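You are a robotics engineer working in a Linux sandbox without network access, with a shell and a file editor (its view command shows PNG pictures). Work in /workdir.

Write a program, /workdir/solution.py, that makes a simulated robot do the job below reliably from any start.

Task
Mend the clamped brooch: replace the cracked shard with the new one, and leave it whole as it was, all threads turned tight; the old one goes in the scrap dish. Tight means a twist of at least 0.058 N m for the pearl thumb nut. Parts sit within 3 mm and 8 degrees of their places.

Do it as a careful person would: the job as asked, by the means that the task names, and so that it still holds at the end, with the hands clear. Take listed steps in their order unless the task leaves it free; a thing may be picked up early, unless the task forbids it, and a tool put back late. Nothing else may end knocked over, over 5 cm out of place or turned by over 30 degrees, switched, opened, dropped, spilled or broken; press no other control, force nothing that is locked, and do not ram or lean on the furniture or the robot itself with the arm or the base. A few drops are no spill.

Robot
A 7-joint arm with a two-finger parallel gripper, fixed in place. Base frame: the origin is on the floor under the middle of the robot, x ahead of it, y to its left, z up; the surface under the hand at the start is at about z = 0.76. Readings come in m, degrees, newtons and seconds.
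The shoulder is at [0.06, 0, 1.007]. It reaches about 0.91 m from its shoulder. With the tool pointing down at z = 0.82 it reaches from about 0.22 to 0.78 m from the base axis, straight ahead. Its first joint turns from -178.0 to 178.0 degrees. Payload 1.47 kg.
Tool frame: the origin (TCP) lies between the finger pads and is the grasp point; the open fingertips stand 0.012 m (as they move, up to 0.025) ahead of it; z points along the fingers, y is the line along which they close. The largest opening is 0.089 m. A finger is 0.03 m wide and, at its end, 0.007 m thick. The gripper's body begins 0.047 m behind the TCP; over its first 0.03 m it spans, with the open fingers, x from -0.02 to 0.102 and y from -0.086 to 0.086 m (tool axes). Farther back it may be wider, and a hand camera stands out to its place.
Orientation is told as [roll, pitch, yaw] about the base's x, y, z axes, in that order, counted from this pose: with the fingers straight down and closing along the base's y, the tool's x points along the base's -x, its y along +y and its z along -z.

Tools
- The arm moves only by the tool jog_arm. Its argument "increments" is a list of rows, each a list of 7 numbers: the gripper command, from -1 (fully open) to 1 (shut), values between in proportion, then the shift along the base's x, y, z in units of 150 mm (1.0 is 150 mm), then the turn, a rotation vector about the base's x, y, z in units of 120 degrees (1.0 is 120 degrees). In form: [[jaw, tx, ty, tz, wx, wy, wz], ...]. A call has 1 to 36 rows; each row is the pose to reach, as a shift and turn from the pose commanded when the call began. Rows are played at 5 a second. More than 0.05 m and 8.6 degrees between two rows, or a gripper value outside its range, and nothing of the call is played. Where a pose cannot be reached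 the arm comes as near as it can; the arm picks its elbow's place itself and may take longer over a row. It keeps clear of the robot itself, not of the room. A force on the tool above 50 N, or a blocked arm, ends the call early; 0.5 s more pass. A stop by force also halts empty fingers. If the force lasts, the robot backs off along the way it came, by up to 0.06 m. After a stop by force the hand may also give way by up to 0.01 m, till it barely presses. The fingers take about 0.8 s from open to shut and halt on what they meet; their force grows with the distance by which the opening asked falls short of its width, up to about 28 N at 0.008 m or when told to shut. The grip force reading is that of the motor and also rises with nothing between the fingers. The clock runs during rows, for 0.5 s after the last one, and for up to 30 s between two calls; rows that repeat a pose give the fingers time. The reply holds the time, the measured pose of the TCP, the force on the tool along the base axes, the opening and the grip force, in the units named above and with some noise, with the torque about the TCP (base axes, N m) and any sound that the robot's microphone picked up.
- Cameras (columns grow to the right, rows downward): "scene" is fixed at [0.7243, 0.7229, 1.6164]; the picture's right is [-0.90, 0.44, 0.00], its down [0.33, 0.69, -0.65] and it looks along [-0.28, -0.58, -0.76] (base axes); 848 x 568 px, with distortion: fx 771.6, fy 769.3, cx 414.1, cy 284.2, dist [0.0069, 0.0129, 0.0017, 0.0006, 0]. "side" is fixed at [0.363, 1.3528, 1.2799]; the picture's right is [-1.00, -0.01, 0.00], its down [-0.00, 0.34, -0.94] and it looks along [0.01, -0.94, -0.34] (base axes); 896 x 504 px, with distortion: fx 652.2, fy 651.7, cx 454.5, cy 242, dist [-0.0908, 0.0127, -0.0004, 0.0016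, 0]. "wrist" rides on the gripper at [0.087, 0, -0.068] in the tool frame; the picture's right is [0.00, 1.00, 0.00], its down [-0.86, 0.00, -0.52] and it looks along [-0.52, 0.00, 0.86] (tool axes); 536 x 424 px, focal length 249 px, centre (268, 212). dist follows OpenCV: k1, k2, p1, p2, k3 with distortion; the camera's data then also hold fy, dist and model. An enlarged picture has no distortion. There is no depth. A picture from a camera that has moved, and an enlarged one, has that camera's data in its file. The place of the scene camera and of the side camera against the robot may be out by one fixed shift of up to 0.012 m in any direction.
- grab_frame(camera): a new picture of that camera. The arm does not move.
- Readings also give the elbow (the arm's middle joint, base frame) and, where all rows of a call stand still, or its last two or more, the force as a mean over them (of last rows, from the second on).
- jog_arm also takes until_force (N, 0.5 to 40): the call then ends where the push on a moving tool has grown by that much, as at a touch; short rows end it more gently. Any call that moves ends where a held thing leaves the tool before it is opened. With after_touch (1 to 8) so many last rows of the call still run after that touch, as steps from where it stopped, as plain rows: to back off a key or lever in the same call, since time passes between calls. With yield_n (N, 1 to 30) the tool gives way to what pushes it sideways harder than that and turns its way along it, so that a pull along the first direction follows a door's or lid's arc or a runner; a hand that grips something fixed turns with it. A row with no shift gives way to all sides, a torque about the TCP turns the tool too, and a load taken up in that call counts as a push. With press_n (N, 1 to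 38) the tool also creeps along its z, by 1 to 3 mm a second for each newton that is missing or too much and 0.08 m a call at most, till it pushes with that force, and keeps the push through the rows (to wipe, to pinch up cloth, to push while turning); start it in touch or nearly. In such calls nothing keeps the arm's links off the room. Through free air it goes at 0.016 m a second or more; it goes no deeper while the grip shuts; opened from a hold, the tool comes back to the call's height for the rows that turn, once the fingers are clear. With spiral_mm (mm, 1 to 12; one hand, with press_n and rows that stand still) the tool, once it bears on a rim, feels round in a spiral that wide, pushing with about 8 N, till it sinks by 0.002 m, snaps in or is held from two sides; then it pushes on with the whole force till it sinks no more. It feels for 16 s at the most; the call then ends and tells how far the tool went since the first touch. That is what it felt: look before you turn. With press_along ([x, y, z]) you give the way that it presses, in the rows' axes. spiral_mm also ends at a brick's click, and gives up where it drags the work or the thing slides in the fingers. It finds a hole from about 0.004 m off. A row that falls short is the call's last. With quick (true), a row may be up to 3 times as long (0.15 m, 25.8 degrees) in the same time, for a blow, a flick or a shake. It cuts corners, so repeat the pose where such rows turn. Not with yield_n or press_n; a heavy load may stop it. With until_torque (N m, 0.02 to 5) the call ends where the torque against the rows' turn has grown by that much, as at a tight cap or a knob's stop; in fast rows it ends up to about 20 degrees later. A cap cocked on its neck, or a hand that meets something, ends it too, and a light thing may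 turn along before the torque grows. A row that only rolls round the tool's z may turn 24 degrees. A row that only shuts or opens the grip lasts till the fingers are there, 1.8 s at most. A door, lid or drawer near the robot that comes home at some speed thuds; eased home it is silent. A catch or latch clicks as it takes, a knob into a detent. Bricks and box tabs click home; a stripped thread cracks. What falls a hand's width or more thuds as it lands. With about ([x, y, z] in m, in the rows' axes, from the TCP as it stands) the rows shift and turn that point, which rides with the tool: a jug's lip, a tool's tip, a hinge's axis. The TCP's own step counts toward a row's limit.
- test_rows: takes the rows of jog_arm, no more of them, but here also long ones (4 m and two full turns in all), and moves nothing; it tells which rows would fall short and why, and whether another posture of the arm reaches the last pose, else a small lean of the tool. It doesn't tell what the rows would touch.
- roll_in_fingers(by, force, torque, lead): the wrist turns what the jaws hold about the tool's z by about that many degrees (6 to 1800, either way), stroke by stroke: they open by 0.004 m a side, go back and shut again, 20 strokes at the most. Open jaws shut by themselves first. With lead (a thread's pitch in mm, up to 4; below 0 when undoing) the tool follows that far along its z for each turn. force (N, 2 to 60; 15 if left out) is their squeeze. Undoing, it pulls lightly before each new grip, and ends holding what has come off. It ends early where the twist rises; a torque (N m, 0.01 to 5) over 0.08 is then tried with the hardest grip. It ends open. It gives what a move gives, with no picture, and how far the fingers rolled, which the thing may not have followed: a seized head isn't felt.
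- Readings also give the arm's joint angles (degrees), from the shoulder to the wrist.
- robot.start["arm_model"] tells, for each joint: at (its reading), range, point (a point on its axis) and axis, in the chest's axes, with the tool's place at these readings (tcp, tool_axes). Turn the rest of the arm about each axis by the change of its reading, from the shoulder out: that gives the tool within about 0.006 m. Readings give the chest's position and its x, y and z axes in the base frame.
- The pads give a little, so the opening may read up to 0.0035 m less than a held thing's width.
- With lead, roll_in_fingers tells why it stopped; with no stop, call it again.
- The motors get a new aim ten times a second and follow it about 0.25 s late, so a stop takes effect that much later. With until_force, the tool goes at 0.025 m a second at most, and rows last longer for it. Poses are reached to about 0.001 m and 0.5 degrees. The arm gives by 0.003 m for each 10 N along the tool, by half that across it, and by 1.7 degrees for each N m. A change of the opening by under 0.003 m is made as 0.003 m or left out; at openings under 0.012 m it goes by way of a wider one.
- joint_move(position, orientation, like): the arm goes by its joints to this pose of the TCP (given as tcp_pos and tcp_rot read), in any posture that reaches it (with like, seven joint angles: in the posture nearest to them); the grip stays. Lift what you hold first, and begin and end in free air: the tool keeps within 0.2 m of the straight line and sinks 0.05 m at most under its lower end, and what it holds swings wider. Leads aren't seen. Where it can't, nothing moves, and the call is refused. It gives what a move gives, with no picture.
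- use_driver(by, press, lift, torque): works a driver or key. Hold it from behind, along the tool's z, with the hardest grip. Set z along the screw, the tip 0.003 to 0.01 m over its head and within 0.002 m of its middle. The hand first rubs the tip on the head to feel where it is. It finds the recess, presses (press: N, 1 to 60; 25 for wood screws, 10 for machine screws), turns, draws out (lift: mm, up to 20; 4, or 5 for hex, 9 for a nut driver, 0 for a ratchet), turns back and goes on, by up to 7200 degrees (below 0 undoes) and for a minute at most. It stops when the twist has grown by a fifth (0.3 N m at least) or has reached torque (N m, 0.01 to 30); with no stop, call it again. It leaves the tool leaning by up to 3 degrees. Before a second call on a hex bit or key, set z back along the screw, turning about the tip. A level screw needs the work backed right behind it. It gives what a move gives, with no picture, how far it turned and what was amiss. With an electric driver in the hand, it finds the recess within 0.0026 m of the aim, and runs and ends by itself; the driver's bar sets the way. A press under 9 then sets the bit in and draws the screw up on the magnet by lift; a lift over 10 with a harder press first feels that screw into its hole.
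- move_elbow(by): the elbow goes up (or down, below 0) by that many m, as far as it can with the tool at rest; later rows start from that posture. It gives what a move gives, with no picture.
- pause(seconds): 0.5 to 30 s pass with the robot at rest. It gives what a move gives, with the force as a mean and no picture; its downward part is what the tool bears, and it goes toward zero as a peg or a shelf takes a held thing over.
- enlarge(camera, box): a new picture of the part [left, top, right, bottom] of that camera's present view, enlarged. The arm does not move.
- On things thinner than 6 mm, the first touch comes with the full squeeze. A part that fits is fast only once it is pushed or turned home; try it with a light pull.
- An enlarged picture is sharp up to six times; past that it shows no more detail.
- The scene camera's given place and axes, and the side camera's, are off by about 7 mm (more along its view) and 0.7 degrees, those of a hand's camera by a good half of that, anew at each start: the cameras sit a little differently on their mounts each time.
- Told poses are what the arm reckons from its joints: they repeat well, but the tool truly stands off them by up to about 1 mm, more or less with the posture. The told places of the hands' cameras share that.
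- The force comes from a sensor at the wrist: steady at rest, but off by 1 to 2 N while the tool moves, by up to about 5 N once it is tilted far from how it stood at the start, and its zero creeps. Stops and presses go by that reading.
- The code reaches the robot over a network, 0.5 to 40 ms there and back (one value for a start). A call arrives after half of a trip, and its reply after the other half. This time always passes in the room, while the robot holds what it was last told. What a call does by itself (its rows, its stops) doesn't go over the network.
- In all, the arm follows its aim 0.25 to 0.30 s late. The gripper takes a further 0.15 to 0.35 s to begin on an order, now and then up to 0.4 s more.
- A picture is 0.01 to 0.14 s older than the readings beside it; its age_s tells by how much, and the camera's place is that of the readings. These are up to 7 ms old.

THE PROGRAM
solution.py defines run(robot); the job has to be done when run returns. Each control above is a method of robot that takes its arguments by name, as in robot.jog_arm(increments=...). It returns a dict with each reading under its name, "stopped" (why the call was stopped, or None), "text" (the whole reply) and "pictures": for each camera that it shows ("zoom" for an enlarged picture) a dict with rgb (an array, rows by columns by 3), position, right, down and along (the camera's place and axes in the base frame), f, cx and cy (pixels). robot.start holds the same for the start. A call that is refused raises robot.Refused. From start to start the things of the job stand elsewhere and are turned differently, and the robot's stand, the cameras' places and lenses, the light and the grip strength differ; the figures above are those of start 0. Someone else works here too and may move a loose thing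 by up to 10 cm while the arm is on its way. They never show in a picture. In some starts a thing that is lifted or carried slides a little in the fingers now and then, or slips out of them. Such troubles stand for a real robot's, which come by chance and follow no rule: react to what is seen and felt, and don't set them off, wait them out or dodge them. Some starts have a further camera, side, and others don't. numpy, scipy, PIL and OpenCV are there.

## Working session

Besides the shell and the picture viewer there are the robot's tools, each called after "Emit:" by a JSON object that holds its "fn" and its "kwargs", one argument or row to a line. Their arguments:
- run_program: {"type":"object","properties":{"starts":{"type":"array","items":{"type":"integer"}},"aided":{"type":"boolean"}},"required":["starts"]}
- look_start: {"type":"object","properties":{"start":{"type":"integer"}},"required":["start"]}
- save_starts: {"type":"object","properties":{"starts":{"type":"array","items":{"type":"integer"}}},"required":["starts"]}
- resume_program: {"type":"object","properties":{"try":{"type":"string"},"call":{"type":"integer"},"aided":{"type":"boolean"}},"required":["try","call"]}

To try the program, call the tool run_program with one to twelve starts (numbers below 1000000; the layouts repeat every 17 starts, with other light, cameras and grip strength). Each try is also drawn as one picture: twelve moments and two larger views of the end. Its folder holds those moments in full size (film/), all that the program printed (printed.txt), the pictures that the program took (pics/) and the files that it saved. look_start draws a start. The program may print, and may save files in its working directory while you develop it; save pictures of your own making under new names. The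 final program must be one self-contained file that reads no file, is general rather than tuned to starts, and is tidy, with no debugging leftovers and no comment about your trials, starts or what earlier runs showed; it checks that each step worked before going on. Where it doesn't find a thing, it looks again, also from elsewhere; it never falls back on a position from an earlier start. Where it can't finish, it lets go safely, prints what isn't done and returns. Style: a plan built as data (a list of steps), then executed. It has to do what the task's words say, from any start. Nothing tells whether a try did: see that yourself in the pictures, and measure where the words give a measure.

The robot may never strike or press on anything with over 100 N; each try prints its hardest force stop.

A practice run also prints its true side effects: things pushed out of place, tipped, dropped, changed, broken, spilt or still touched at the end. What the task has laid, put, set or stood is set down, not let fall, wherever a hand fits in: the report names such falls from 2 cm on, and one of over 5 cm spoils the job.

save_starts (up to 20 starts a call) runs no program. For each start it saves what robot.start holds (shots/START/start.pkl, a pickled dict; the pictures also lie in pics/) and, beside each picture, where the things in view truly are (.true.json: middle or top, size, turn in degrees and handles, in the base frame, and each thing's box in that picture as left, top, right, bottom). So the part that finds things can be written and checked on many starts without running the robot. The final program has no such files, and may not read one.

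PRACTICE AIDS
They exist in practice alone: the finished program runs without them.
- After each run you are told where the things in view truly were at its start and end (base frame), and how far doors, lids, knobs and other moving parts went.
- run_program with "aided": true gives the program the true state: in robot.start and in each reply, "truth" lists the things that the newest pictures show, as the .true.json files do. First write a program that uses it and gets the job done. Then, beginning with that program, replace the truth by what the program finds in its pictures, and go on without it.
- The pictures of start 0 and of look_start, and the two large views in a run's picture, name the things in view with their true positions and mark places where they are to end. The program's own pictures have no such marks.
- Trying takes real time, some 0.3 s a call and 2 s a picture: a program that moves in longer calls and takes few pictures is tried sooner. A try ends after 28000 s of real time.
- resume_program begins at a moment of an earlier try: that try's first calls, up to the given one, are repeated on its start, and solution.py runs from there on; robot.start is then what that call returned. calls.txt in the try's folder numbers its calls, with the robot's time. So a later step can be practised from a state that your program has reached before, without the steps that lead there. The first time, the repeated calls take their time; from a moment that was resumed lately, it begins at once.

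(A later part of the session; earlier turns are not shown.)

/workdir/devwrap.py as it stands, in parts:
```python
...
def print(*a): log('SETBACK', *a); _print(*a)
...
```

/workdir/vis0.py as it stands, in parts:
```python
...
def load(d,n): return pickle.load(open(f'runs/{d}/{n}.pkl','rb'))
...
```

```bash
cd /workdir && sed -n 330,600p src/e_job.py; cat src/f_plan.py
```

```text
        self.held, self.grip, part.hold = part, arm.width, inv(laying)
        arm.rise(24 * MM, stride=3 * MM)
        spot = self.free_spot(part, 0.09)
        arm.travel(raised(spot @ laying, 0.06), self.table + TRAVEL_HEIGHT + part.shape.radius / 2)
        self.set_down(part, spot)

    def note_hold(self, part, place):
        """See a gripped part that still rests at a known height."""
        score, part.place = self.sight(part.shape, place)
        if score < SURE:
            part.place = place
            raise Setback(f"the {part.name} is not to be seen between the fingers")
        part.hold = inv(self.arm.tool) @ part.place

    def lies_handy(self, part):
        return part.settled and self.finger_room(part, part.place @ part.grasp, part.opening) > -2 * MM

    def fetch(self, part):
        """Make sure that the part is in the fingers and clear of what it lay on."""
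        if self.held is part:
            return
        if not part.mounted:
            self.locate(part)
            if not self.lies_handy(part):
                self.rescue(part)
                self.locate(part)
            if not self.lies_handy(part):
                raise Setback(f"the {part.name} still lies askew")
        if part.shape is NUT and apart(part.place, part.seat) < 3 * MM:
            self.unscrew(part)
        else:
            self.close_on(part, part.place)
            self.note_hold(part, part.place)
            if part.mounted:
                part.seat = part.place
        self.held, part.mounted = part, False
        self.arm.rise(24 * MM, stride=3 * MM)
        self.check_grip(part)

    def has_slid(self, part):
        expected = self.arm.tool @ part.hold
        score, place = self.sight(part.shape, expected)
        return score < SURE or norm(step_between(expected, place)) > 1.0

    def set_down(self, part, place, slack=7 * MM):
        """Lower the held part until it is borne, then let go of it."""
        self.reach(raised(place @ inv(part.hold), 18 * MM))
        self.check_grip(part)
        if not self.arm.lower(28 * MM):
            raise Setback(f"nothing bears the {part.name}")
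        part.place, part.settled = place, True
        self.let_go(slack)

    def let_go(self, slack=7 * MM):
        self.arm.set_gap(min(self.grip + slack, WIDE_OPEN))
        self.held = None
        self.arm.rise(30 * MM, stride=10 * MM)

    def lower_onto_studs(self, part, place):
        """Bring the held part down over the studs to a pose, feeling for the holes if it catches."""
        arm = self.arm
        hover = self.table + STUD_TIPS + 4 * MM - place[2, 3]
        target = place @ inv(part.hold)
        self.reach(raised(target, hover))
        self.check_grip(part)
        if self.has_slid(part):
            self.set_down(part, self.free_spot(part))
            raise Setback(f"the {part.name} slid in the fingers")
        touched = arm.lower(hover + 4 * MM, 3)
        if touched and arm.height_over(target) > 1.5 * MM:
            arm.play([(arm.aim, 0)] * 2, press_n=8, spiral_mm=3, press_along=[0, 0, -1])
        if not touched or abs(arm.height_over(target) + 0.8 * MM) > 2.3 * MM:
            arm.rise(hover - arm.height_over(target), stride=3 * MM)
            self.set_down(part, self.free_spot(part))
            raise Setback(f"the {part.name} did not go down over the studs")

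    # ---- the nuts

    def on_stud(self, nut, angle):
        return nut.seat @ pose(z=max(nut.rise, 0), yaw=angle)

    def sweep(self, nut, way, gap, rows=4):
        """Rows that swing the fingers about the nut's axis; anticlockwise for way 1."""
        return [(self.on_stud(nut, way * angle) @ inv(nut.hold), gap)
                for angle in np.linspace(-SWING, SWING, rows + 1)]

    def spin(self, nut, way, strokes):
        """Turn the gripped nut on by some strokes, each with a new grip."""
        rows = []
        for _ in range(strokes):
            rows += self.sweep(nut, -way, nut.opening) + self.sweep(nut, way, 0)
            nut.rise += way * STROKE_RISE
        self.arm.play(rows, quick=True)
        self.check_grip(nut)

    def comes_free(self):
        """Pull lightly at the gripped nut, and stop pulling if the thread holds it."""
        arm = self.arm
        aim, before = arm.aim, arm.tool
        arm.play([(raised(aim, arm.height_over(aim) + 3 * MM), 0)] * 2)
        if arm.height_over(before) > 1.5 * MM:
            return True
        arm.move(aim)
        return False

    def unscrew(self, nut):
        if not nut.mounted:
            nut.mounted, nut.rise = True, nut.place[2, 3] - nut.seat[2, 3]
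        self.close_on(nut, self.on_stud(nut, SWING))
        self.note_hold(nut, self.on_stud(nut, SWING))
        nut.seat[:2, 3] = nut.place[:2, 3]
        while not self.comes_free():
            if nut.rise > 2 * THREAD_LENGTH:
                raise Setback(f"the {nut.name} does not come off")
            self.spin(nut, 1, 3 if nut.rise + 5 * STROKE_RISE < THREAD_LENGTH else 1)

    def start_thread(self, nut):
        self.fetch(nut)
        nut.rise = THREAD_LENGTH
        self.lower_onto_studs(nut, self.on_stud(nut, SWING))
        self.arm.play(self.sweep(nut, -1, 0, rows=10))
        self.held, nut.mounted, nut.place = None, True, nut.seat
        self.spin(nut, -1, 2)
        if self.comes_free():
            self.held, nut.mounted = nut, False
            self.arm.rise(15 * MM, stride=3 * MM)
            self.set_down(nut, self.free_spot(nut))
            raise Setback(f"the thread of the {nut.name} did not catch")

    def twist(self, nut, torque):
        """One slow stroke that ends at a torque. Returns the degrees turned, or None if it never did."""
        arm = self.arm
        arm.set_gap(nut.opening)
        rows = self.sweep(nut, -1, 0, rows=16)
        arm.move(rows[0][0])
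        arm.set_gap(0)
        self.check_grip(nut)
        start = arm.tool
        stopped = arm.play(rows[1:], until_torque=torque)
        turned = abs(step_between(start, arm.tool)[5])
        nut.rise -= STROKE_RISE * turned / (2 * SWING)
        return turned if stopped else None

    # ---- the steps of the plan

    def keep_room(self, *parts):
        for part in parts:
            part.parking = self.free_spot(part)

    def set_aside(self, part):
        self.fetch(part)
        self.set_down(part, self.free_spot(part))

    def lies_in_dish(self, part):
        self.locate(part)
        view = self.look_at(part.shape, part.place, 15 * MM)
        return colour_match(view, DISH_AROUND_SHARD, part.place) > 0.75

    def scrap(self, part):
        if not part.mounted and not self.held and self.lies_in_dish(part):
            return
        self.fetch(part)
        self.locate(self.dish)
        floor = raised(self.dish.place, DISH_FLOOR)
        self.reach(raised(floor @ inv(part.hold), 30 * MM))
        view = self.look_at(DISH, self.dish.place, 20 * MM)
        score, place = find(view, DISH, self.dish.place, 30 * MM, 6)[0]
        if apart(place, floor) > 6 * MM or colour_match(view, DISH.colours, place) < 0.7:
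            raise Setback("the scrap dish has been moved")
        self.set_down(part, floor, slack=5 * MM)
        if not self.lies_in_dish(part):
            raise Setback(f"the {part.name} is not in the scrap dish")

    def mount(self, part):
        self.fetch(part)
        self.lower_onto_studs(part, part.seat)
        part.place = part.seat
        self.let_go()
        self.go_over(part.shape, part.seat)
        score, place = self.sight(part.shape, part.seat)
        if score < SURE or norm(step_between(part.seat, place)) > 2.5:
            raise Setback(f"the {part.name} does not sit in its place")
        part.mounted = True

    def screw_on(self, nut):
        if nut.mounted:
            self.close_on(nut, self.on_stud(nut, -SWING))
        else:
            self.start_thread(nut)
        while nut.rise > 4 * STROKE_RISE:
            self.spin(nut, -1, min(3, int(nut.rise / STROKE_RISE) - 3))
        for _ in range(10):
            if self.twist(nut, TIGHTENING_TORQUE) is not None:
                break
        self.let_go()

    def prove_tight(self, nut):
        """The nut has to stand on its seat and to withstand more than the twist asked for."""
        self.close_on(nut, self.on_stud(nut, SWING))
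        score, place = self.sight(NUT, nut.seat)
        if score < SURE or apart(place, nut.seat) > 1.5 * MM:
            raise Setback(f"the {nut.name} is not down on its seat")
        for _ in range(4):
            turned = self.twist(nut, PROOF_TORQUE)
            if turned is not None and turned < 6:
                self.let_go()
                return
            self.twist(nut, TIGHTENING_TORQUE)
        raise Setback(f"the {nut.name} does not get tight")

    def inspect(self):
        self.go_over(BROOCH, self.brooch)
        score, place = self.sight(BROOCH, self.brooch)
        if score < 0.45 or norm(step_between(self.brooch, place)) > 3:
            raise Setback("the brooch does not look whole")

    # ---- after a setback, and at the end

    def recover(self):
        """Keep a part that is still held; else open the fingers and get clear."""
        arm, part = self.arm, self.held
        if part and arm.width > max(self.grip / 2, 4 * MM):
            self.grip = arm.width
            return
        if part:
            part.place = arm.tool @ part.hold
        self.held = None
        arm.set_gap(min(max(arm.gap, arm.width + 6 * MM), WIDE_OPEN))
        arm.rise(max(0, self.table + TRAVEL_HEIGHT - arm.aim[2, 3]), stride=0.015)

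    def withdraw(self):
        """Put down whatever is held and lift the hand clear."""
        self.recover()
        if self.held:
            self.set_down(self.held, self.free_spot(self.held))
        self.arm.rise(max(0, self.table + 0.16 - self.arm.aim[2, 3]))


# ---------------------------------------------------------------- the plan

PLAN = [
    (Job.find_brooch,),
    (Job.survey_table,),
    (Job.measure_brooch,),
    (Job.spot, "new shard"),
    (Job.spot, "scrap dish"),
    (Job.keep_room, "spoon", "leaf spray"),
    (Job.set_aside, "outer nut"),
    (Job.set_aside, "inner nut"),
    (Job.set_aside, "leaf spray"),
    (Job.set_aside, "spoon"),
    (Job.scrap, "cracked shard"),
    (Job.mount, "new shard"),
    (Job.mount, "spoon"),
    (Job.mount, "leaf spray"),
    (Job.screw_on, "inner nut"),
    (Job.screw_on, "outer nut"),
    (Job.prove_tight, "inner nut"),
    (Job.prove_tight, "outer nut"),
    (Job.inspect,),
]
WITHDRAWAL = (Job.withdraw,)
ATTEMPTS = 5


def describe(step):
    return " ".join([step[0].__name__.replace("_", " "), *step[1:]])


def carry_out(job, step):
    """Do one step, trying again after each setback. Returns whether it is done."""
    action, *names = step
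    for attempt in range(ATTEMPTS):
        try:
            if attempt:
                job.recover()
            action(job, *(job.things[name] for name in names))
            return True
        except (Setback, job.arm.robot.Refused) as setback:
            print(f"{describe(step)}: {setback}")
    return False


def run(robot):
    job, steps = Job(robot), list(PLAN)
    try:
        while steps and carry_out(job, steps[0]):
            steps.pop(0)
    finally:
        if not carry_out(job, WITHDRAWAL):
            steps.append(WITHDRAWAL)
        print("Not done: " + ", ".join(map(describe, steps)) if steps else "The brooch is mended.")
```

```bash
cd /workdir && cat devwrap.py harness.py b_plain.py build.sh smoke.py ed.py; cat runs/029_start201/printed.txt; cut -c1-210 runs/029_start201/log.txt | head -150
```

```text
# ======== development wrapper
import pickle as _pk, base64 as _b64, traceback as _tb
_LOG = open('log.txt', 'w'); _N = [0, 0]
_print = print
def log(*a): _print(*a, file=_LOG, flush=True)
np.set_printoptions(suppress=True, precision=1, linewidth=200)
class _Rb:
    def __init__(s, r): s._r = r; s.start = r.start; s.Refused = r.Refused; s.last = None
    def __getattr__(s, n):
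        def f(**k):
            _N[0] += 1; r = getattr(s._r, n)(**k); s.last = r
            if 'sound' in r['text']: log('   SOUND', r['text'].replace('\n', '|')[-200:])
            return r
        return f
_play = Arm.play
def _p(s, rows, quick=False, **k):
    try: return _play(s, rows, quick, **k)
    finally:
        r = s.reading; log('   jog', _N[0], r['time'], len(rows), list(k), 'z', round((s.tool[2, 3] - .76) * 1000, 1), 'e', (s.tool - rows[-1][0])[:3, 3] * 1000, 'F', r['force'], 'w', r['width'], r['finger_force'], (r['stopped'] or '')[:110])
Arm.play = _p
_look = Arm.look
def _l(s, point, half):
    v = _look(s, point, half); _N[1] += 1
    _pk.dump(dict(s.robot.last['pictures']['zoom'], T=s.tool, gap=s.width, e=s.mount_error, truth=s.robot.last.get('truth')), open(f'{_N[1]:03d}.pkl', 'wb'))
    log('  LOOK', _N[1], 'call', _N[0]); return v
Arm.look = _l
_find = find
def find(view, shape, around, *a, **k):
    R = _find(view, shape, around, *a, **k)
    log('    find', [k for k in 'NUT SHARD SPOON SPRAY DISH BROOCH'.split() if globals()[k] is shape][0], [round(float(r[0]), 2) for r in R][:4], round(colour_match(view, shape.colours, R[0][1]), 2), R[0][1][:3, 3] * 1000, step_between(around, R[0][1])[[0, 1, 5]])
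    return R
_fa = find_anyhow
def find_anyhow(views, shape, centre, radius):
    R = _fa(views, shape, centre, radius); s, p = R[0]
    log('    ANYHOW r', radius, [round(float(r[0]), 2) for r in R[:5]], apply(p, shape.middle) * 1000, 'yaw', round(yaw_of(p)), 'tilt', round(tilt_of(p)), 'n', p[:3, 2] * 100)
    return R
_se = Job.search
def _s(s, thing):
    try: return _se(s, thing)
    finally: log('    TRUTH', [(t['centre'], t['yaw'], t['tilt']) for t in s.arm.robot.last.get('truth') or [] if thing.name.split()[-1] in t['name'] and 'tilt' in t])
Job.search = _s
_bp = Job.best_pinch
def _b(s, part):
    tool, opening, laying = r = _bp(s, part)
    log('    PINCH at', (inv(part.place) @ tool @ pose(-.009, 0, .02))[:3, 3] * 1000, 'open', round(opening * 1000), 'roll', round(tilt_of(tool @ FINGERS_DOWN)), 'turn', round(wrapped(yaw_of(tool) - yaw_of(s.brooch))), 'lay', round(tilt_of(laying @ FINGERS_DOWN)), 'room', round(s.finger_room(part, tool @ pose(z=-4 * MM), opening) * 1000, 1))
    return r
Job.best_pinch = _b
def _state(job):
    return dict(things={n: {k: v for k, v in vars(t).items() if k not in ('shape', 'grasp', 'lying', 'pinches')} for n, t in job.things.items()}, table=job.table, brooch=job.brooch,
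                held=job.held and job.held.name, room=job.room, arm={k: getattr(job.arm, k) for k in ('aim', 'commanded', 'gap', 'mount_error', 'focal', 'picture_size', 'reading')})
_co = carry_out
def carry_out(job, step):
    log('STEP', describe(step), 'after call', _N[0], job.arm.reading['time'])
    st = _state(job); st['arm']['reading'] = {k: v for k, v in st['arm']['reading'].items() if k != 'pictures'}
    _pk.dump(st, open(f'state{(PLAN + [WITHDRAWAL]).index(step):02d}_{_N[0]}.pk', 'wb'))
    return _co(job, step)
def print(*a): log('SETBACK', *a); _print(*a)
_run = run
def run(robot): _run(_Rb(robot))
"""harness.py RUN STEPNUMBER BODY.py : builds a solution.py that resumes with the saved job state, then runs body(job, robot)."""
import sys,glob,pickle,zlib,base64,os,numpy as np
run,k,body=sys.argv[1:4]
f=sorted(glob.glob(f'runs/{run}/state{int(k):02d}_*'))[0]; st=pickle.load(open(f,'rb'))
xs,ys,c=st['room']; st['room']=xs,ys,np.uint8(np.minimum(c*1000,255))
os.system('./build.sh dev')
open('solution.py','a').write(f'''
import zlib as _z
_ST=_pk.loads(_z.decompress(_b64.b64decode({base64.b64encode(zlib.compress(pickle.dumps(st))).decode()!r})))
def _restore(robot):
    job=Job.__new__(Job); arm=job.arm=Arm.__new__(Arm); vars(arm).update(_ST['arm']); arm.robot=robot
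    job.parts=brooch_parts(); job.dish=Thing('scrap dish',DISH); job.things={{t.name:t for t in [*job.parts,job.dish]}}
    for n,d in _ST['things'].items(): vars(job.things[n]).update({{k:v for k,v in d.items() if k in ('place','parking','seat','mounted','hold','rise','settled')}})
    xs,ys,c=_ST['room']; job.room=xs,ys,c/1000; job.table,job.brooch=_ST['table'],_ST['brooch']; job.held=job.things.get(_ST['held']); job.grip=arm.width; job.survey=None
    return job
FIRST={int(k)}
def rest_of_plan(job):
    for step in PLAN[FIRST:]:
        if not carry_out(job,step): print('FAILED',describe(step)); break
    carry_out(job,WITHDRAWAL)
def run(robot):
    robot=_Rb(robot); body(_restore(robot),robot)
'''+open(body).read())
os.system('python3 -m py_compile solution.py'); print('resume',run,'call',f.split('_')[-1][:-3])
def body(job,robot):
    for step in PLAN[FIRST:FIRST+2]:
        if not carry_out(job,step): break
#!/bin/sh
# build.sh [dev]
cat src/a_head.py src/b_shapes.py src/c_vision.py src/d_arm.py src/e_job.py src/f_plan.py > solution.py
[ "$1" = dev ] && cat devwrap.py >> solution.py
python3 -m py_compile solution.py
"""Replays the pictures of a dev run into solution.py with a perfect arm: catches plain coding errors."""
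import sys,os,pickle,runpy,tempfile,numpy as np
from scipy.spatial.transform import Rotation as R
run=os.path.abspath('runs/'+(sys.argv[1] if len(sys.argv)>1 else '025_start141')); sol=os.path.abspath('solution.py')
start=pickle.load(open(f"shots/{int(run.split('start')[-1])%17}/start.pkl",'rb'))
class Robot:
    class Refused(Exception): pass
    def __init__(s): s.start=start; s.r=dict(start,stopped=None,text=''); s.n=0; s.calls=0
    def jog_arm(s,increments,**k):
        s.calls+=1; i=np.array(increments[-1]); r=dict(s.r); assert len(increments)<=36
        r['tcp_pos']=(r['tcp_pos']+i[1:4]*.15).tolist(); r['tcp_rot']=(R.from_rotvec(i[4:]*120,degrees=True)*R.from_euler('xyz',r['tcp_rot'],degrees=True)).as_euler('xyz',degrees=True).tolist()
        r['width']=(1-i[0])/2*.089; r['stopped']=None
        if 'until_force' in k and i[3]*.15<-.027: r['stopped']='touch'; r['tcp_pos'][2]+=.015
        s.r=r; return r
    def joint_move(s,position,orientation,like): s.r=dict(s.r,tcp_pos=position,tcp_rot=orientation); return s.r
    def enlarge(s,camera,box):
        s.n=s.n%40+1; return dict(s.r,pictures=dict(zoom=pickle.load(open(f'{run}/{s.n:03d}.pkl','rb'))))
os.chdir(tempfile.mkdtemp()); g=runpy.run_path(sol); g['carry_out'].__globals__['ATTEMPTS']=2; rb=Robot(); g['run'](rb); print('calls',rb.calls,'looks',rb.n)
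def sub(path,*pairs):
    s=open(path).read()
    for a,b in zip(pairs[::2],pairs[1::2]):
        assert s.count(a)==1,(s.count(a),a[:70]); s=s.replace(a,b)
    open(path,'w').write(s)
def between(path,a,b,new):
    s=open(path).read(); i=s.index(a); j=s.index(b,i); open(path,'w').write(s[:i]+new+s[j:])
scrap cracked shard: stopped in row 1: the held thing left the tool; the commanded pose is now the measured one
scrap cracked shard: the arm cannot get there
STEP scrap cracked shard after call 0 361.4
   jog 1 362.8 1 [] z 59.0 e [-0.4  0.1  0.1] F [-0.4, 0.1, -0.2] w 0.0581 0.0 
   jog 2 363.6 1 [] z 97.8 e [ 0.3 -0.1  0.4] F [-0.8, -0.1, -0.1] w 0.0581 0.2 
   jog 3 366.6 8 [] z 97.7 e [-0.1  0.4  0.3] F [-0.4, 0.3, 0.0] w 0.0581 0.0 
   jog 4 367.5 1 [] z 78.2 e [ 0.4 -0.2  0.2] F [-0.5, 0.3, 0.0] w 0.0581 0.0 
   jog 5 372.3 21 ['until_force'] z 54.5 e [ 0.6 -0.3  0.5] F [-0.5, 0.3, 0.2] w 0.0581 0.0 
   jog 6 374.3 1 [] z 54.7 e [ 0.5 -0.3  0.7] F [-0.6, 0.4, 0.1] w 0.0441 27.9 
  LOOK 1 call 7
    find SHARD [0.82, 0.82, 0.24, 0.24] 0.83 [399.8 512.1 789.4] [-0.1 -0.6 -0.4]
   jog 8 377.7 9 [] z 78.0 e [-0.1  0.4  0. ] F [-0.6, 0.1, -0.6] w 0.0441 27.3 
   jog 9 378.5 1 [] z 96.4 e [-0.6 -0.2 -1. ] F [-0.5, -0.2, -0.7] w 0.0437 0.5 
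   jog 10 379.1 3 [] z 100.9 e [ 66.9 -32.   -8.5] F [-1.9, 0.9, 0.9] w 0.0129 2.3 stopped in row 1: the held thing left the tool; the commanded pose is now the measured one
SETBACK scrap cracked shard: stopped in row 1: the held thing left the tool; the commanded pose is now the measured one
   jog 11 380.5 1 [] z 100.8 e [ 0.2 -0.3 -0.1] F [-0.4, 0.5, 0.1] w 0.0187 0.1 
   jog 12 381.3 1 [] z 100.7 e [ 0.2 -0.3 -0.2] F [-0.5, 0.2, -0.1] w 0.0187 0.0 
   jog 13 383.5 8 [] z 169.6 e [-0.2  0.   0.2] F [-0.5, 0.2, -0.2] w 0.0187 0.0 
   jog 14 384.8 1 [] z 169.5 e [-0.2  0.1  0.1] F [-0.4, 0.4, -0.1] w 0.0885 0.0 
  LOOK 2 call 15
   jog 16 387.1 8 [] z 169.2 e [ 0.3 -0.2 -0.2] F [-0.5, 0.4, 0.0] w 0.0885 0.0 
  LOOK 3 call 17
   jog 18 389.3 8 [] z 169.5 e [0.2 0.1 0.1] F [-0.6, 0.0, 0.0] w 0.0885 0.1 
  LOOK 4 call 19
    ANYHOW r 0.1 [0.74, 0.74, 0.69, 0.56, 0.55] [416.1 506.6 792.5] yaw 88 tilt 59 n [85.8  1.3 51.4]
   jog 20 399.7 15 [] z 129.1 e [ 0.3  0.4 -0.3] F [-0.7, 0.4, 0.1] w 0.0885 0.2 
  LOOK 5 call 21
   jog 22 401.9 8 [] z 129.3 e [ 0.8 -0.2 -0.1] F [-0.5, 0.0, -0.2] w 0.0885 0.0 
  LOOK 6 call 23
   jog 24 404.1 8 [] z 128.9 e [-0.2  0.2 -0.5] F [-0.2, 0.2, 0.4] w 0.0885 0.2 
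  LOOK 7 call 25
    ANYHOW r 0.015 [0.6, 0.57, 0.53, 0.52, 0.51] [416.3 506.5 792.2] yaw 88 tilt 58 n [84.4  2.5 53.5]
   jog 26 411.9 15 [] z 169.8 e [ 0.3 -0.1  0.4] F [-0.2, 0.1, -0.4] w 0.0885 0.1 
  LOOK 8 call 27
   jog 28 414.2 8 [] z 170.0 e [-0.3  0.5  0.6] F [-0.1, 0.7, -0.3] w 0.0885 0.0 
  LOOK 9 call 29
   jog 30 416.4 8 [] z 169.2 e [-0.4 -0.1 -0.2] F [-0.7, 0.6, 0.2] w 0.0885 0.0 
  LOOK 10 call 31
    ANYHOW r 0.1 [0.27, 0.27, 0.27, 0.27, 0.21] [279.8 588.1 777.7] yaw -82 tilt 41 n [65.8  7.2 75. ]
   jog 32 427.0 15 [] z 169.9 e [-0.3 -0.2  0.5] F [-0.7, 0.5, 0.0] w 0.0885 0.0 
  LOOK 11 call 33
   jog 34 429.4 8 [] z 169.9 e [-0.  -0.2  0.5] F [-0.7, 0.2, -0.4] w 0.0885 0.1 
  LOOK 12 call 35
   jog 36 431.6 8 [] z 169.0 e [ 0.3  0.  -0.4] F [-0.5, 0.4, 0.1] w 0.0885 0.1 
  LOOK 13 call 37
    ANYHOW r 0.1 [0.42, 0.42, 0.41, 0.4, 0.4] [435.3 505.2 807.8] yaw -151 tilt 67 n [-91.6   8.3  39.2]
   jog 38 442.1 15 [] z 169.2 e [ 0.1 -0.4 -0.2] F [-0.7, 0.1, 0.0] w 0.0885 0.0 
  LOOK 14 call 39
   jog 40 444.4 8 [] z 169.4 e [-0.3 -0.1 -0. ] F [-0.2, 0.6, 0.2] w 0.0885 0.1 
  LOOK 15 call 41
   jog 42 446.6 8 [] z 169.4 e [-0.4  0.2  0. ] F [-0.6, 0.3, 0.2] w 0.0885 0.0 
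  LOOK 16 call 43
    ANYHOW r 0.1 [0.31, 0.29, 0.27, 0.27, 0.26] [366.6 391.6 787.9] yaw -8 tilt 81 n [ -0.7 -98.6  16.5]
   jog 44 457.4 15 [] z 169.4 e [ 0.3  0.2 -0. ] F [0.1, 0.8, 0.2] w 0.0885 0.0 
  LOOK 17 call 45
   jog 46 459.6 8 [] z 169.5 e [0.  0.2 0.1] F [-0.4, 0.5, 0.1] w 0.0885 0.0 
  LOOK 18 call 47
   jog 48 461.9 8 [] z 169.4 e [ 0.1  0.1 -0. ] F [-0.4, 0.4, 0.1] w 0.0885 0.0 
  LOOK 19 call 49
    ANYHOW r 0.1 [0.4, 0.39, 0.38, 0.38, 0.37] [415.6 488.1 799.8] yaw 111 tilt 74 n [65.8 70.2 27.1]
   jog 50 472.4 15 [] z 168.5 e [-1.  -1.3 -0.9] F [-0.7, 0.5, 0.0] w 0.0885 0.0 
   jog 51 474.7 8 [] z 169.1 e [-1.1 -1.4 -0.3] F [-0.5, 0.3, 0.4] w 0.0885 0.2 
   jog 52 476.1 1 [] z 168.9 e [ 0.  -0.4 -0.5] F [-0.6, 0.2, 0.2] w 0.0885 0.0 
  LOOK 20 call 53
   jog 54 476.9 8 [] z 168.3 e [ 0.3 -0.7 -1.1] F [-0.3, 0.4, 0.3] w 0.0885 0.0 
  LOOK 21 call 55
   jog 56 480.4 15 [] z 168.9 e [-0.5 -1.6 -0.5] F [-0.1, 0.3, -0.1] w 0.0885 0.0 
  LOOK 22 call 57
    ANYHOW r 0.1 [0.53, 0.53, 0.42, 0.42, 0.28] [268.6 696.9 790.4] yaw -168 tilt 84 n [  1.3 -99.5  10.1]
   jog 58 488.3 14 [] z 151.8 e [ 17.9 -19.1  22.4] F [-0.3, 0.4, -0.2] w 0.0885 0.0 
  LOOK 23 call 59
   jog 60 489.2 1 [] z 145.0 e [ 11.2 -15.   15.6] F [-0.6, 0.2, 0.2] w 0.0885 0.0 
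  LOOK 24 call 61
   jog 62 490.6 8 [] z 137.6 e [  6.2 -11.9   8.2] F [-0.6, 0.7, 0.2] w 0.0885 0.0 
  LOOK 25 call 63
    ANYHOW r 0.015 [0.51, 0.51, 0.5, 0.5, 0.5] [253.8 703.1 789.7] yaw -19 tilt 74 n [ -0.3 -96.   28.2]
   jog 64 496.8 11 [] z 132.5 e [-3.9 -4.5  3.1] F [-0.4, 0.2, 0.2] w 0.0885 0.1 
  LOOK 26 call 65
   jog 66 497.9 3 [] z 131.7 e [-3.4 -4.2  2.3] F [-0.4, 0.9, 0.1] w 0.0885 0.1 
  LOOK 27 call 67
   jog 68 499.5 10 [] z 130.1 e [-2.1 -4.6  0.7] F [-0.7, 0.0, -0.2] w 0.0885 0.0 
  LOOK 28 call 69
    ANYHOW r 0.015 [0.54, 0.54, 0.54, 0.53, 0.53] [275.7 703.1 785.9] yaw -9 tilt 72 n [  0.4 -95.3  30.4]
   jog 70 506.2 10 [] z 169.3 e [ 0.  -0.1 -0.1] F [-0.2, 0.2, 0.0] w 0.0885 0.0 
  LOOK 29 call 71
   jog 72 508.4 8 [] z 169.6 e [ 0.2 -0.1  0.2] F [-0.7, 0.1, 0.1] w 0.0885 0.0 
  LOOK 30 call 73
   jog 74 511.5 8 [] z 170.4 e [-0.4  0.3  1. ] F [-0.6, 0.4, -0.2] w 0.0885 0.1 
  LOOK 31 call 75
    ANYHOW r 0.1 [0.34, 0.33, 0.32, 0.31, 0.3] [413.  560.7 809.7] yaw -93 tilt 62 n [ 86.5 -17.2  47. ]
    TRUTH [([0.287, 0.445, 0.774], -70.0, 0), ([0.416, 0.507, 0.792], -93.0, 59), ([0.287, 0.445, 0.765], -74.0, 0)]
  LOOK 32 call 76
   jog 77 520.8 15 [] z 169.8 e [ 2.  78.   0.4] F [-0.5, 0.4, -0.2] w 0.0885 0.2 
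  LOOK 33 call 78
   jog 79 521.7 5 [] z 170.8 e [ 2.4 76.9  1.4] F [-0.5, 0.2, -0.1] w 0.0885 0.1 
  LOOK 34 call 80
   jog 81 522.5 3 [] z 170.3 e [ 3.2 75.5  0.9] F [-0.1, 0.3, 0.1] w 0.0885 0.2 
  LOOK 35 call 82
    ANYHOW r 0.1 [0.63, 0.54, 0.52, 0.52, 0.46] [412.2 515.  805.4] yaw 41 tilt 72 n [94.  14.2 30.9]
   jog 83 530.3 13 [] z 169.3 e [ 8.5 66.1 39.9] F [-0.5, 0.0, 0.1] w 0.0885 0.1 
  LOOK 36 call 84
   jog 85 531.2 5 [] z 168.6 e [ 7.9 65.4 39.2] F [-0.5, 0.4, -0.1] w 0.0885 0.0 
  LOOK 37 call 86
   jog 87 532.0 4 [] z 167.3 e [ 8.7 64.8 37.9] F [-0.1, 0.1, 0.1] w 0.0885 0.0 
  LOOK 38 call 88
    ANYHOW r 0.015 [0.7, 0.68, 0.68, 0.58, 0.56] [412.7 518.5 793.6] yaw -77 tilt 62 n [ 86.1 -20.7  46.5]
    TRUTH [([0.287, 0.445, 0.774], -70.0, 0), ([0.416, 0.507, 0.792], -93.0, 59), ([0.287, 0.445, 0.765], -74.0, 0)]
    PINCH at [-9.7 -0.   3.1] open 56 roll 37 turn -127 lay 55 room 5.8
   jog 89 537.5 1 [] z 167.6 e [-0.2 -0.2  0.3] F [-0.3, 0.4, 0.2] w 0.0558 0.1 
   jog 90 539.3 22 [] z 151.5 e [-15.   24.4  54.1] F [-0.3, 0.2, 0.2] w 0.0558 0.1 
SETBACK scrap cracked shard: the arm cannot get there
   jog 91 540.5 1 [] z 151.5 e [0.1 0.  0. ] F [-0.4, 0.3, 0.2] w 0.0616 0.0 
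   jog 92 541.3 1 [] z 151.5 e [ 0.1 -0.   0. ] F [-0.4, 0.2, 0.1] w 0.0616 0.0 
   jog 93 543.5 8 [] z 169.9 e [0.1 0.2 0.5] F [-0.4, 0.6, 0.1] w 0.0616 0.0 
   jog 94 544.9 1 [] z 169.8 e [0.1 0.1 0.4] F [-0.5, 0.2, 0.0] w 0.0885 0.0 
  LOOK 39 call 95
   jog 96 547.1 8 [] z 169.2 e [ 0.3  0.3 -0.2] F [-0.4, 0.3, -0.1] w 0.0885 0.1 
  LOOK 40 call 97
   jog 98 549.5 8 [] z 169.6 e [0.2 0.3 0.2] F [-0.6, 0.5, 0.1] w 0.0885 0.1 
  LOOK 41 call 99
    ANYHOW r 0.1 [0.71, 0.71, 0.68, 0.64, 0.64] [416.4 506.4 792.7] yaw 88 tilt 59 n [85.7  0.8 51.6]
   jog 100 560.0 15 [] z 128.9 e [-0.  -0.1 -0.5] F [-0.6, 0.4, -0.2] w 0.0885 0.1 
  LOOK 42 call 101
   jog 102 562.2 8 [] z 129.2 e [ 0.5  0.  -0.2] F [-0.5, 0.6, -0.2] w 0.0885 0.2 
  LOOK 43 call 103
   jog 104 564.5 8 [] z 129.4 e [-0.   0.3 -0. ] F [-0.5, 0.4, -0.1] w 0.0885 0.0 
  LOOK 44 call 105
    ANYHOW r 0.015 [0.72, 0.72, 0.65, 0.53, 0.46] [415.9 506.7 793.2] yaw 88 tilt 59 n [85.6  0.5 51.7]
    TRUTH [([0.287, 0.445, 0.774], -70.0, 0), ([0.416, 0.507, 0.792], -93.0, 59), ([0.287, 0.445, 0.765], -74.0, 0)]
  LOOK 45 call 106
   jog 107 572.4 15 [] z 170.0 e [-0.3  0.2  0.6] F [-0.2, 0.3, 0.1] w 0.0885 0.1 
  LOOK 46 call 108
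   jog 109 574.6 8 [] z 169.3 e [ 0.1 -0.2 -0.1] F [-0.5, 0.4, 0.2] w 0.0885 0.0 
  LOOK 47 call 110
   jog 111 576.9 8 [] z 169.2 e [-0.1  0.3 -0.2] F [-0.7, 0.4, -0.1] w 0.0885 0.1 
  LOOK 48 call 112
    ANYHOW r 0.1 [0.71, 0.63, 0.6, 0.55, 0.51] [416.  506.4 791.8] yaw 88 tilt 59 n [85.8  1.6 51.4]
   jog 113 587.2 15 [] z 129.1 e [ 0.   1.  -0.3] F [-0.4, 0.1, -0.6] w 0.0885 0.0 
  LOOK 49 call 114
   jog 115 589.5 8 [] z 129.4 e [-0.4  0.2 -0. ] F [-0.3, 0.4, -0.2] w 0.0885 0.0 
  LOOK 50 call 116
   jog 117 591.7 8 [] z 129.3 e [ 0.  -0.5 -0.1] F [0.0, 0.6, 0.1] w 0.0885 0.1 
  LOOK 51 call 118
    ANYHOW r 0.015 [0.74, 0.74, 0.65, 0.57, 0.56] [416.5 506.  792.5] yaw 88 tilt 59 n [85.5  1.  51.9]
    TRUTH [([0.287, 0.445, 0.774], -70.0, 0), ([0.416, 0.507, 0.792], -93.0, 59), ([0.287, 0.445, 0.765], -74.0, 0)]
    PINCH at [ 0.  -7.1 -1.1] open 89 roll 5 turn -93 lay 59 room 16.8
   jog 119 600.1 20 [] z 98.0 e [0.1 0.2 0.6] F [-0.4, 0.4, 0.1] w 0.0885 0.1 
   jog 120 601.1 1 [] z 73.6 e [ 0.2 -0.2  0.5] F [-0.5, 0.2, 0.1] w 0.0885 0.0 
   jog 121 606.7 25 ['until_force'] z 42.8 e [ 0.2 -0.  -0.4] F [-0.1, 0.6, 0.3] w 0.0885 0.0 
   jog 122 608.4 1 [] z 43.9 e [0.3 0.2 0.7] F [-0.5, 0.1, 2.6] w 0.0776 27.5 
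   jog 123 610.8 9 [] z 67.5 e [-0.3 -0.1  0.3] F [-0.5, 0.3, -0.7] w 0.0776 27.8 
   jog 124 613.8 2 [] z 117.3 e [-0.7  0.4 -0. ] F [-0.4, 0.3, -0.6] w 0.0776 27.7 
```

```bash
cd /workdir && ls runs/029_start201 | head -30; sed -n 225,246p runs/029_start201/calls.txt | cut -c1-400; cut -c1-210 runs/029_start201/log.txt | sed -n '150,260p'
```

```text
001.pkl
002.pkl
003.pkl
004.pkl
005.pkl
006.pkl
007.pkl
008.pkl
009.pkl
010.pkl
011.pkl
012.pkl
013.pkl
014.pkl
015.pkl
016.pkl
017.pkl
018.pkl
019.pkl
020.pkl
021.pkl
022.pkl
023.pkl
024.pkl
025.pkl
026.pkl
027.pkl
028.pkl
029.pkl
030.pkl
225 506.2 s enlarge
226 508.4 s jog_arm
227 508.4 s enlarge
228 511.5 s jog_arm
229 511.5 s enlarge
230 518.8 s enlarge
231 520.8 s jog_arm
232 520.9 s enlarge
233 521.7 s jog_arm
234 521.7 s enlarge
235 522.5 s jog_arm
236 522.5 s enlarge
237 530.3 s jog_arm
238 530.4 s enlarge
239 531.2 s jog_arm
240 531.2 s enlarge
241 532.0 s jog_arm
242 532.0 s enlarge
243 537.5 s jog_arm
244 539.3 s jog_arm
245 540.5 s jog_arm
246 541.3 s jog_arm
   jog 124 613.8 2 [] z 117.3 e [-0.7  0.4 -0. ] F [-0.4, 0.3, -0.6] w 0.0776 27.7 
   jog 125 617.0 13 [] z 117.1 e [-0.4  0.2 -0.2] F [0.2, 0.8, -0.5] w 0.0772 26.7 
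   jog 126 620.6 15 [] z 116.7 e [-0.2  0.2 -0.6] F [-0.6, 0.2, -1.0] w 0.0768 26.4 
   jog 127 621.6 2 [] z 76.2 e [-0.3  0.5 -0.2] F [-0.8, 0.3, -0.6] w 0.0768 27.3 
   jog 128 622.6 2 [] z 34.4 e [-0.6  0.2 -0. ] F [-0.6, 0.3, -0.7] w 0.0768 26.1 
   jog 129 625.7 24 ['until_force'] z 21.4 e [ 0.1 -0.4 15. ] F [-0.9, 0.1, 0.2] w 0.0768 25.9 stopped in row 13: the force on the tool changed by as much as was asked; the commanded pose now lies on the r
   jog 130 626.9 1 [] z 21.4 e [ 0.1 -0.3  0. ] F [-0.7, 0.5, -0.1] w 0.085 0.0 
   jog 131 628.3 4 [] z 51.7 e [-0.1 -0.1  0.3] F [-0.6, 0.2, -0.2] w 0.085 0.1 
   jog 132 629.3 2 [] z 97.3 e [-0.5  0.2 -0.1] F [-0.6, 0.2, -0.2] w 0.085 0.1 
   jog 133 632.8 14 [] z 109.8 e [0.2 0.3 0.4] F [0.0, 0.2, -0.2] w 0.085 0.0 
   jog 134 634.1 1 [] z 108.6 e [-0.4 -0.4 -0.8] F [-0.1, 0.3, -0.3] w 0.0889 0.0 
  LOOK 52 call 135
    find SHARD [0.7, 0.46, 0.33, 0.29] 0.78 [410.9  71.3 759.4] [-1.2  4.7  3.7]
   jog 136 635.9 1 [] z 109.6 e [-0.3 -0.2  0.2] F [-0.2, 0.6, -0.1] w 0.0581 0.0 
   jog 137 636.6 1 [] z 97.5 e [-0.6  0.5  0.1] F [0.0, 0.3, 0.0] w 0.0581 0.0 
   jog 138 638.5 2 [] z 48.8 e [-0.  -0.3  0.8] F [-0.1, 0.2, -0.2] w 0.0581 0.2 
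   jog 139 643.2 21 ['until_force'] z 24.3 e [0.4 0.2 0.3] F [-0.3, 0.5, -0.1] w 0.0581 0.2 
  LOOK 53 call 140
    find SHARD [0.71, 0.71, 0.2, 0.2] 0.82 [411.1  71.7 759.4] [ 0.3 -0.2 -0.2]
   jog 141 645.3 1 [] z 24.5 e [0.3 0.2 0.5] F [-0.3, 0.3, 0.0] w 0.0437 27.6 
  LOOK 54 call 142
    find SHARD [0.72, 0.72, 0.27, 0.27] 0.79 [411.3  71.6 759.4] [ 0.3 -0.4 -0.5]
   jog 143 647.8 9 [] z 48.8 e [-0.   0.1  0.8] F [-0.4, 0.5, -0.6] w 0.0437 27.6 
   jog 144 648.8 2 [] z 97.9 e [0.2 0.2 0.5] F [-0.1, -0.1, -0.6] w 0.0437 27.8 
   jog 145 652.1 13 [] z 109.4 e [ 0.6  0.5 -0. ] F [-0.7, 0.3, -0.6] w 0.0437 27.7 
  LOOK 55 call 146
    find DISH [0.86, 0.71, 0.67, 0.61] 1.0 [302.7 604.3 759.4] [ 0.1  0.3 -0. ]
   jog 147 653.4 2 [] z 97.1 e [-0.6 -0.5 -0.3] F [-0.4, 0.1, -0.8] w 0.0437 27.8 
   jog 148 655.0 1 [] z 59.5 e [0.2 0.6 1. ] F [-0.2, 0.2, -0.7] w 0.0437 28.0 
  LOOK 56 call 149
    find DISH [0.83, 0.83, 0.52, 0.42] 1.0 [303.5 604.9 759.4] [ 0.4 -0.8  0. ]
   jog 150 656.8 1 [] z 46.3 e [-0.3  0.2 -0.2] F [-0.2, 0.1, -0.1] w 0.0437 28.0 
   jog 151 660.4 24 ['until_force'] z 31.5 e [-0.1  0.1 13. ] F [-0.2, 0.4, 0.3] w 0.0437 27.8 stopped in row 16: the force on the tool changed by as much as was asked; the commanded pose now lies on the r
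   jog 152 661.6 1 [] z 31.4 e [-0.1  0.1 -0.1] F [-0.3, 0.2, -0.2] w 0.0488 0.2 
   jog 153 663.0 4 [] z 61.8 e [-0.4  0.2  0.3] F [-0.2, 0.0, -0.7] w 0.0488 0.1 
   jog 154 663.8 1 [] z 96.7 e [-0.1 -0.5 -0.7] F [0.1, 0.3, -0.5] w 0.0488 0.0 
   jog 155 664.7 1 [] z 113.7 e [-0.2 -0.3  0.3] F [0.2, 0.5, 0.2] w 0.0488 0.0 
   jog 156 666.1 1 [] z 113.1 e [-0.1  0.4 -0.3] F [-0.2, 0.3, 0.1] w 0.0889 0.0 
  LOOK 57 call 157
    find SHARD [0.73, 0.7, 0.39, 0.37] 0.67 [301.8 604.  763.4] [-0.2  0.9 -2.7]
  LOOK 58 call 158
STEP mount new shard after call 158 666.1
   jog 159 667.8 4 [] z 120.0 e [ 0.4 -1.2 -0.1] F [-0.3, 0.5, -0.1] w 0.0889 0.1 
  LOOK 59 call 160
    find SHARD [0.93, 0.93, 0.4, 0.36] 1.0 [286.2 443.4 770.1] [-0.4 -0.1 -0. ]
   jog 161 669.2 1 [] z 120.0 e [-0.1  0.8 -0.1] F [0.0, 0.5, -0.1] w 0.0577 0.2 
   jog 162 670.2 2 [] z 97.5 e [0.7 0.4 0.1] F [-0.7, 0.5, -0.1] w 0.0577 0.0 
   jog 163 671.0 1 [] z 58.9 e [0.4 0.4 0.2] F [0.0, 0.6, -0.1] w 0.0577 0.1 
   jog 164 675.8 21 ['until_force'] z 34.0 e [ 0.2  0.1 -0.7] F [-0.4, 0.5, 0.4] w 0.0577 0.0 
  LOOK 60 call 165
    find SHARD [0.85, 0.84, 0.51, 0.19] 0.97 [286.7 443.7 770.1] [ 0.1 -0.5 -0.1]
   jog 166 677.9 1 [] z 34.4 e [ 0.2  0.2 -0.3] F [-0.4, 0.4, 0.4] w 0.0441 27.2 
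  LOOK 61 call 167
    find SHARD [0.83, 0.83, 0.3, 0.3] 0.98 [286.3 443.6 770.1] [ 0.1 -0.2 -0.2]
   jog 168 680.2 8 [] z 58.1 e [-0.   0.3 -0.6] F [-0.6, 0.1, -0.7] w 0.0441 27.6 
   jog 169 681.0 1 [] z 97.3 e [ 0.5  0.3 -0.1] F [-0.3, 0.0, -0.1] w 0.0441 27.8 
   jog 170 682.4 4 [] z 96.6 e [-0.9  0.8 -0.8] F [-0.8, 0.3, -0.4] w 0.0441 27.9 
   jog 171 683.2 1 [] z 77.5 e [-0.1  0.1 -0.2] F [-0.3, 0.2, -0.6] w 0.0441 27.4 
  LOOK 62 call 172
    find SHARD [0.82, 0.82, 0.27, 0.3] 1.0 [399.2 512.2 813.2] [-0.  0.  0.]
   jog 173 688.7 24 ['until_force'] z 53.0 e [0.1 0.2 3.3] F [-0.1, 0.1, 0.4] w 0.0441 27.9 stopped in row 24: the force on the tool changed by as much as was asked; the commanded pose now lies on the r
   jog 174 689.9 1 [] z 53.0 e [0.1 0.2 0. ] F [-0.2, -0.1, 0.1] w 0.0507 0.0 
   jog 175 691.3 4 [] z 83.6 e [-0.2  0.   0.6] F [-0.2, 0.5, -0.1] w 0.0507 0.1 
   jog 176 692.0 1 [] z 96.9 e [-0.4 -0.2 -0.5] F [-0.7, 0.2, -0.5] w 0.0507 0.0 
   jog 177 693.2 2 [] z 139.9 e [-0.1 -0.2  0.5] F [-0.1, 0.2, 0.0] w 0.0507 0.2 
   jog 178 694.6 1 [] z 139.4 e [-0.3 -0.2  0. ] F [-0.4, 0.3, 0.0] w 0.0889 0.1 
  LOOK 63 call 179
    find SHARD [0.89, 0.89, 0.25, 0.25] 1.0 [398.9 512.5 789.4] [0.3 0.3 0.1]
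```

```bash
cd /workdir && python3 - <<'E'
import pickle
s=pickle.load(open('shots/0/start.pkl','rb'))
for j in s['arm_model']['joints'] if isinstance(s['arm_model'],dict) and 'joints' in s['arm_model'] else s['arm_model']: print(j)
print(s['text'][:1500])
E
grep -n "on_table\|FLAT_AT_ANY\|def slid\|cache" src/*.py | head
```

```text
at
range
point
axis
slides
tcp
tool_axes
time: 0.0
tcp_pos: [0.3892, 0.0434, 1.1151]
tcp_rot: [0.0, 0.1, 0.0]
force: [0.0, 0.0, 0.0]
wrist_torque: [0.0, 0.0, 0.0]
width: 0.0888
finger_force: 0.0
joint angles: [78.0, -45.8, -42.6, 116.3, -29.4, 99.5, -140.0]
elbow: [0.0569, -0.187, 1.239]
chest position: [-0.0, -0.0, 1.0069]
chest axes: [[1.0, -0.0002, 0.0], [0.0002, 1.0, 0.0], [0.0, 0.0, 1.0]]
src/a_head.py:9:from functools import cache
src/c_vision.py:9:FLAT_AT_ANY_HEIGHT = (5, 5, 10, 0, 0, 8)
src/c_vision.py:195:        self.layers, self.evidence = cache(self.layers), cache(self.evidence)
src/e_job.py:161:            score, place = self.sight(BROOCH, guess, 0.045, 14, freedom=FLAT_AT_ANY_HEIGHT)
src/e_job.py:189:            sightings.append(find(views[-1], BROOCH, self.brooch, 0.018, 4, 1, FLAT_AT_ANY_HEIGHT)[0][1])
```

```bash
cd /workdir && python3 - <<'E'
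import pickle
s=pickle.load(open('shots/0/start.pkl','rb'))
for k,v in s['arm_model'].items(): print(k,v)
import glob
for f in sorted(glob.glob('runs/027_start*/state10*')):
    st=pickle.load(open(f,'rb')); print(f[5:17], st['brooch'][:2,3].round(3), st['arm']['reading']['joint angles'], st['arm']['reading']['elbow'])
E
```

```text
at [78.02, -45.81, -42.61, 116.28, -29.42, 99.52, -139.96]
range [[-175.0, 175.0], [-116.0, 118.0], [-175.0, 175.0], [-3.0, 181.0], [-175.0, 175.0], [-95.0, 178.0], [-175.0, 175.0]]
point [[0.06, 0.0, 0.0], [0.06, 0.0, 0.0], [0.0164, -0.2055, 0.2042], [0.0567, -0.1865, 0.232], [0.3314, -0.0056, 0.3549], [0.3314, -0.0056, 0.3549], [0.3895, 0.0433, 0.2578]]
axis [[0.0, 0.0, 1.0], [-0.9782, 0.2076, 0.0], [-0.1489, -0.7014, 0.6971], [-0.622, 0.6145, 0.4854], [0.7552, 0.6344, 0.1646], [-0.6433, 0.7656, 0.001], [-0.0013, 0.0002, -1.0]]
slides [False, False, False, False, False, False, False]
tcp [0.3893, 0.0434, 0.108]
tool_axes [[-1.0, 0.0, 0.0013], [0.0, 1.0, 0.0002], [-0.0013, 0.0002, -1.0]]
027_start200 [0.449 0.413] [-13.1, -4.5, 27.8, 150.1, 24.9, 33.4, -96.0] [0.088, 0.019, 1.3031]
027_start201 [0.399 0.512] [11.8, -8.4, 25.0, 155.1, 28.2, 28.1, -77.7] [0.0598, 0.023, 1.3038]
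027_start202 [0.5   0.413] [-8.0, 3.8, 20.1, 141.1, 18.9, 34.6, -93.6] [0.13, 0.0078, 1.2961]
027_start203 [0.4   0.513] [36.3, -7.7, 5.8, 156.0, 23.1, 25.3, -68.3] [0.067, 0.0119, 1.3041]
027_start206 [0.45  0.512] [26.6, -0.6, 11.3, 147.6, 21.2, 27.2, -70.7] [0.099, 0.031, 1.301]
027_start210 [0.45  0.463] [-0.3, -5.5, 28.8, 151.5, 26.6, 30.2, -83.9] [0.0779, 0.025, 1.303]
027_start211 [0.45  0.513] [24.4, -0.3, 13.5, 147.5, 20.8, 26.9, -70.1] [0.1001, 0.0321, 1.3]
027_start213 [0.5   0.513] [12.4, 7.5, 14.6, 137.3, 16.8, 31.0, -77.2] [0.1441, 0.0322, 1.291]
```

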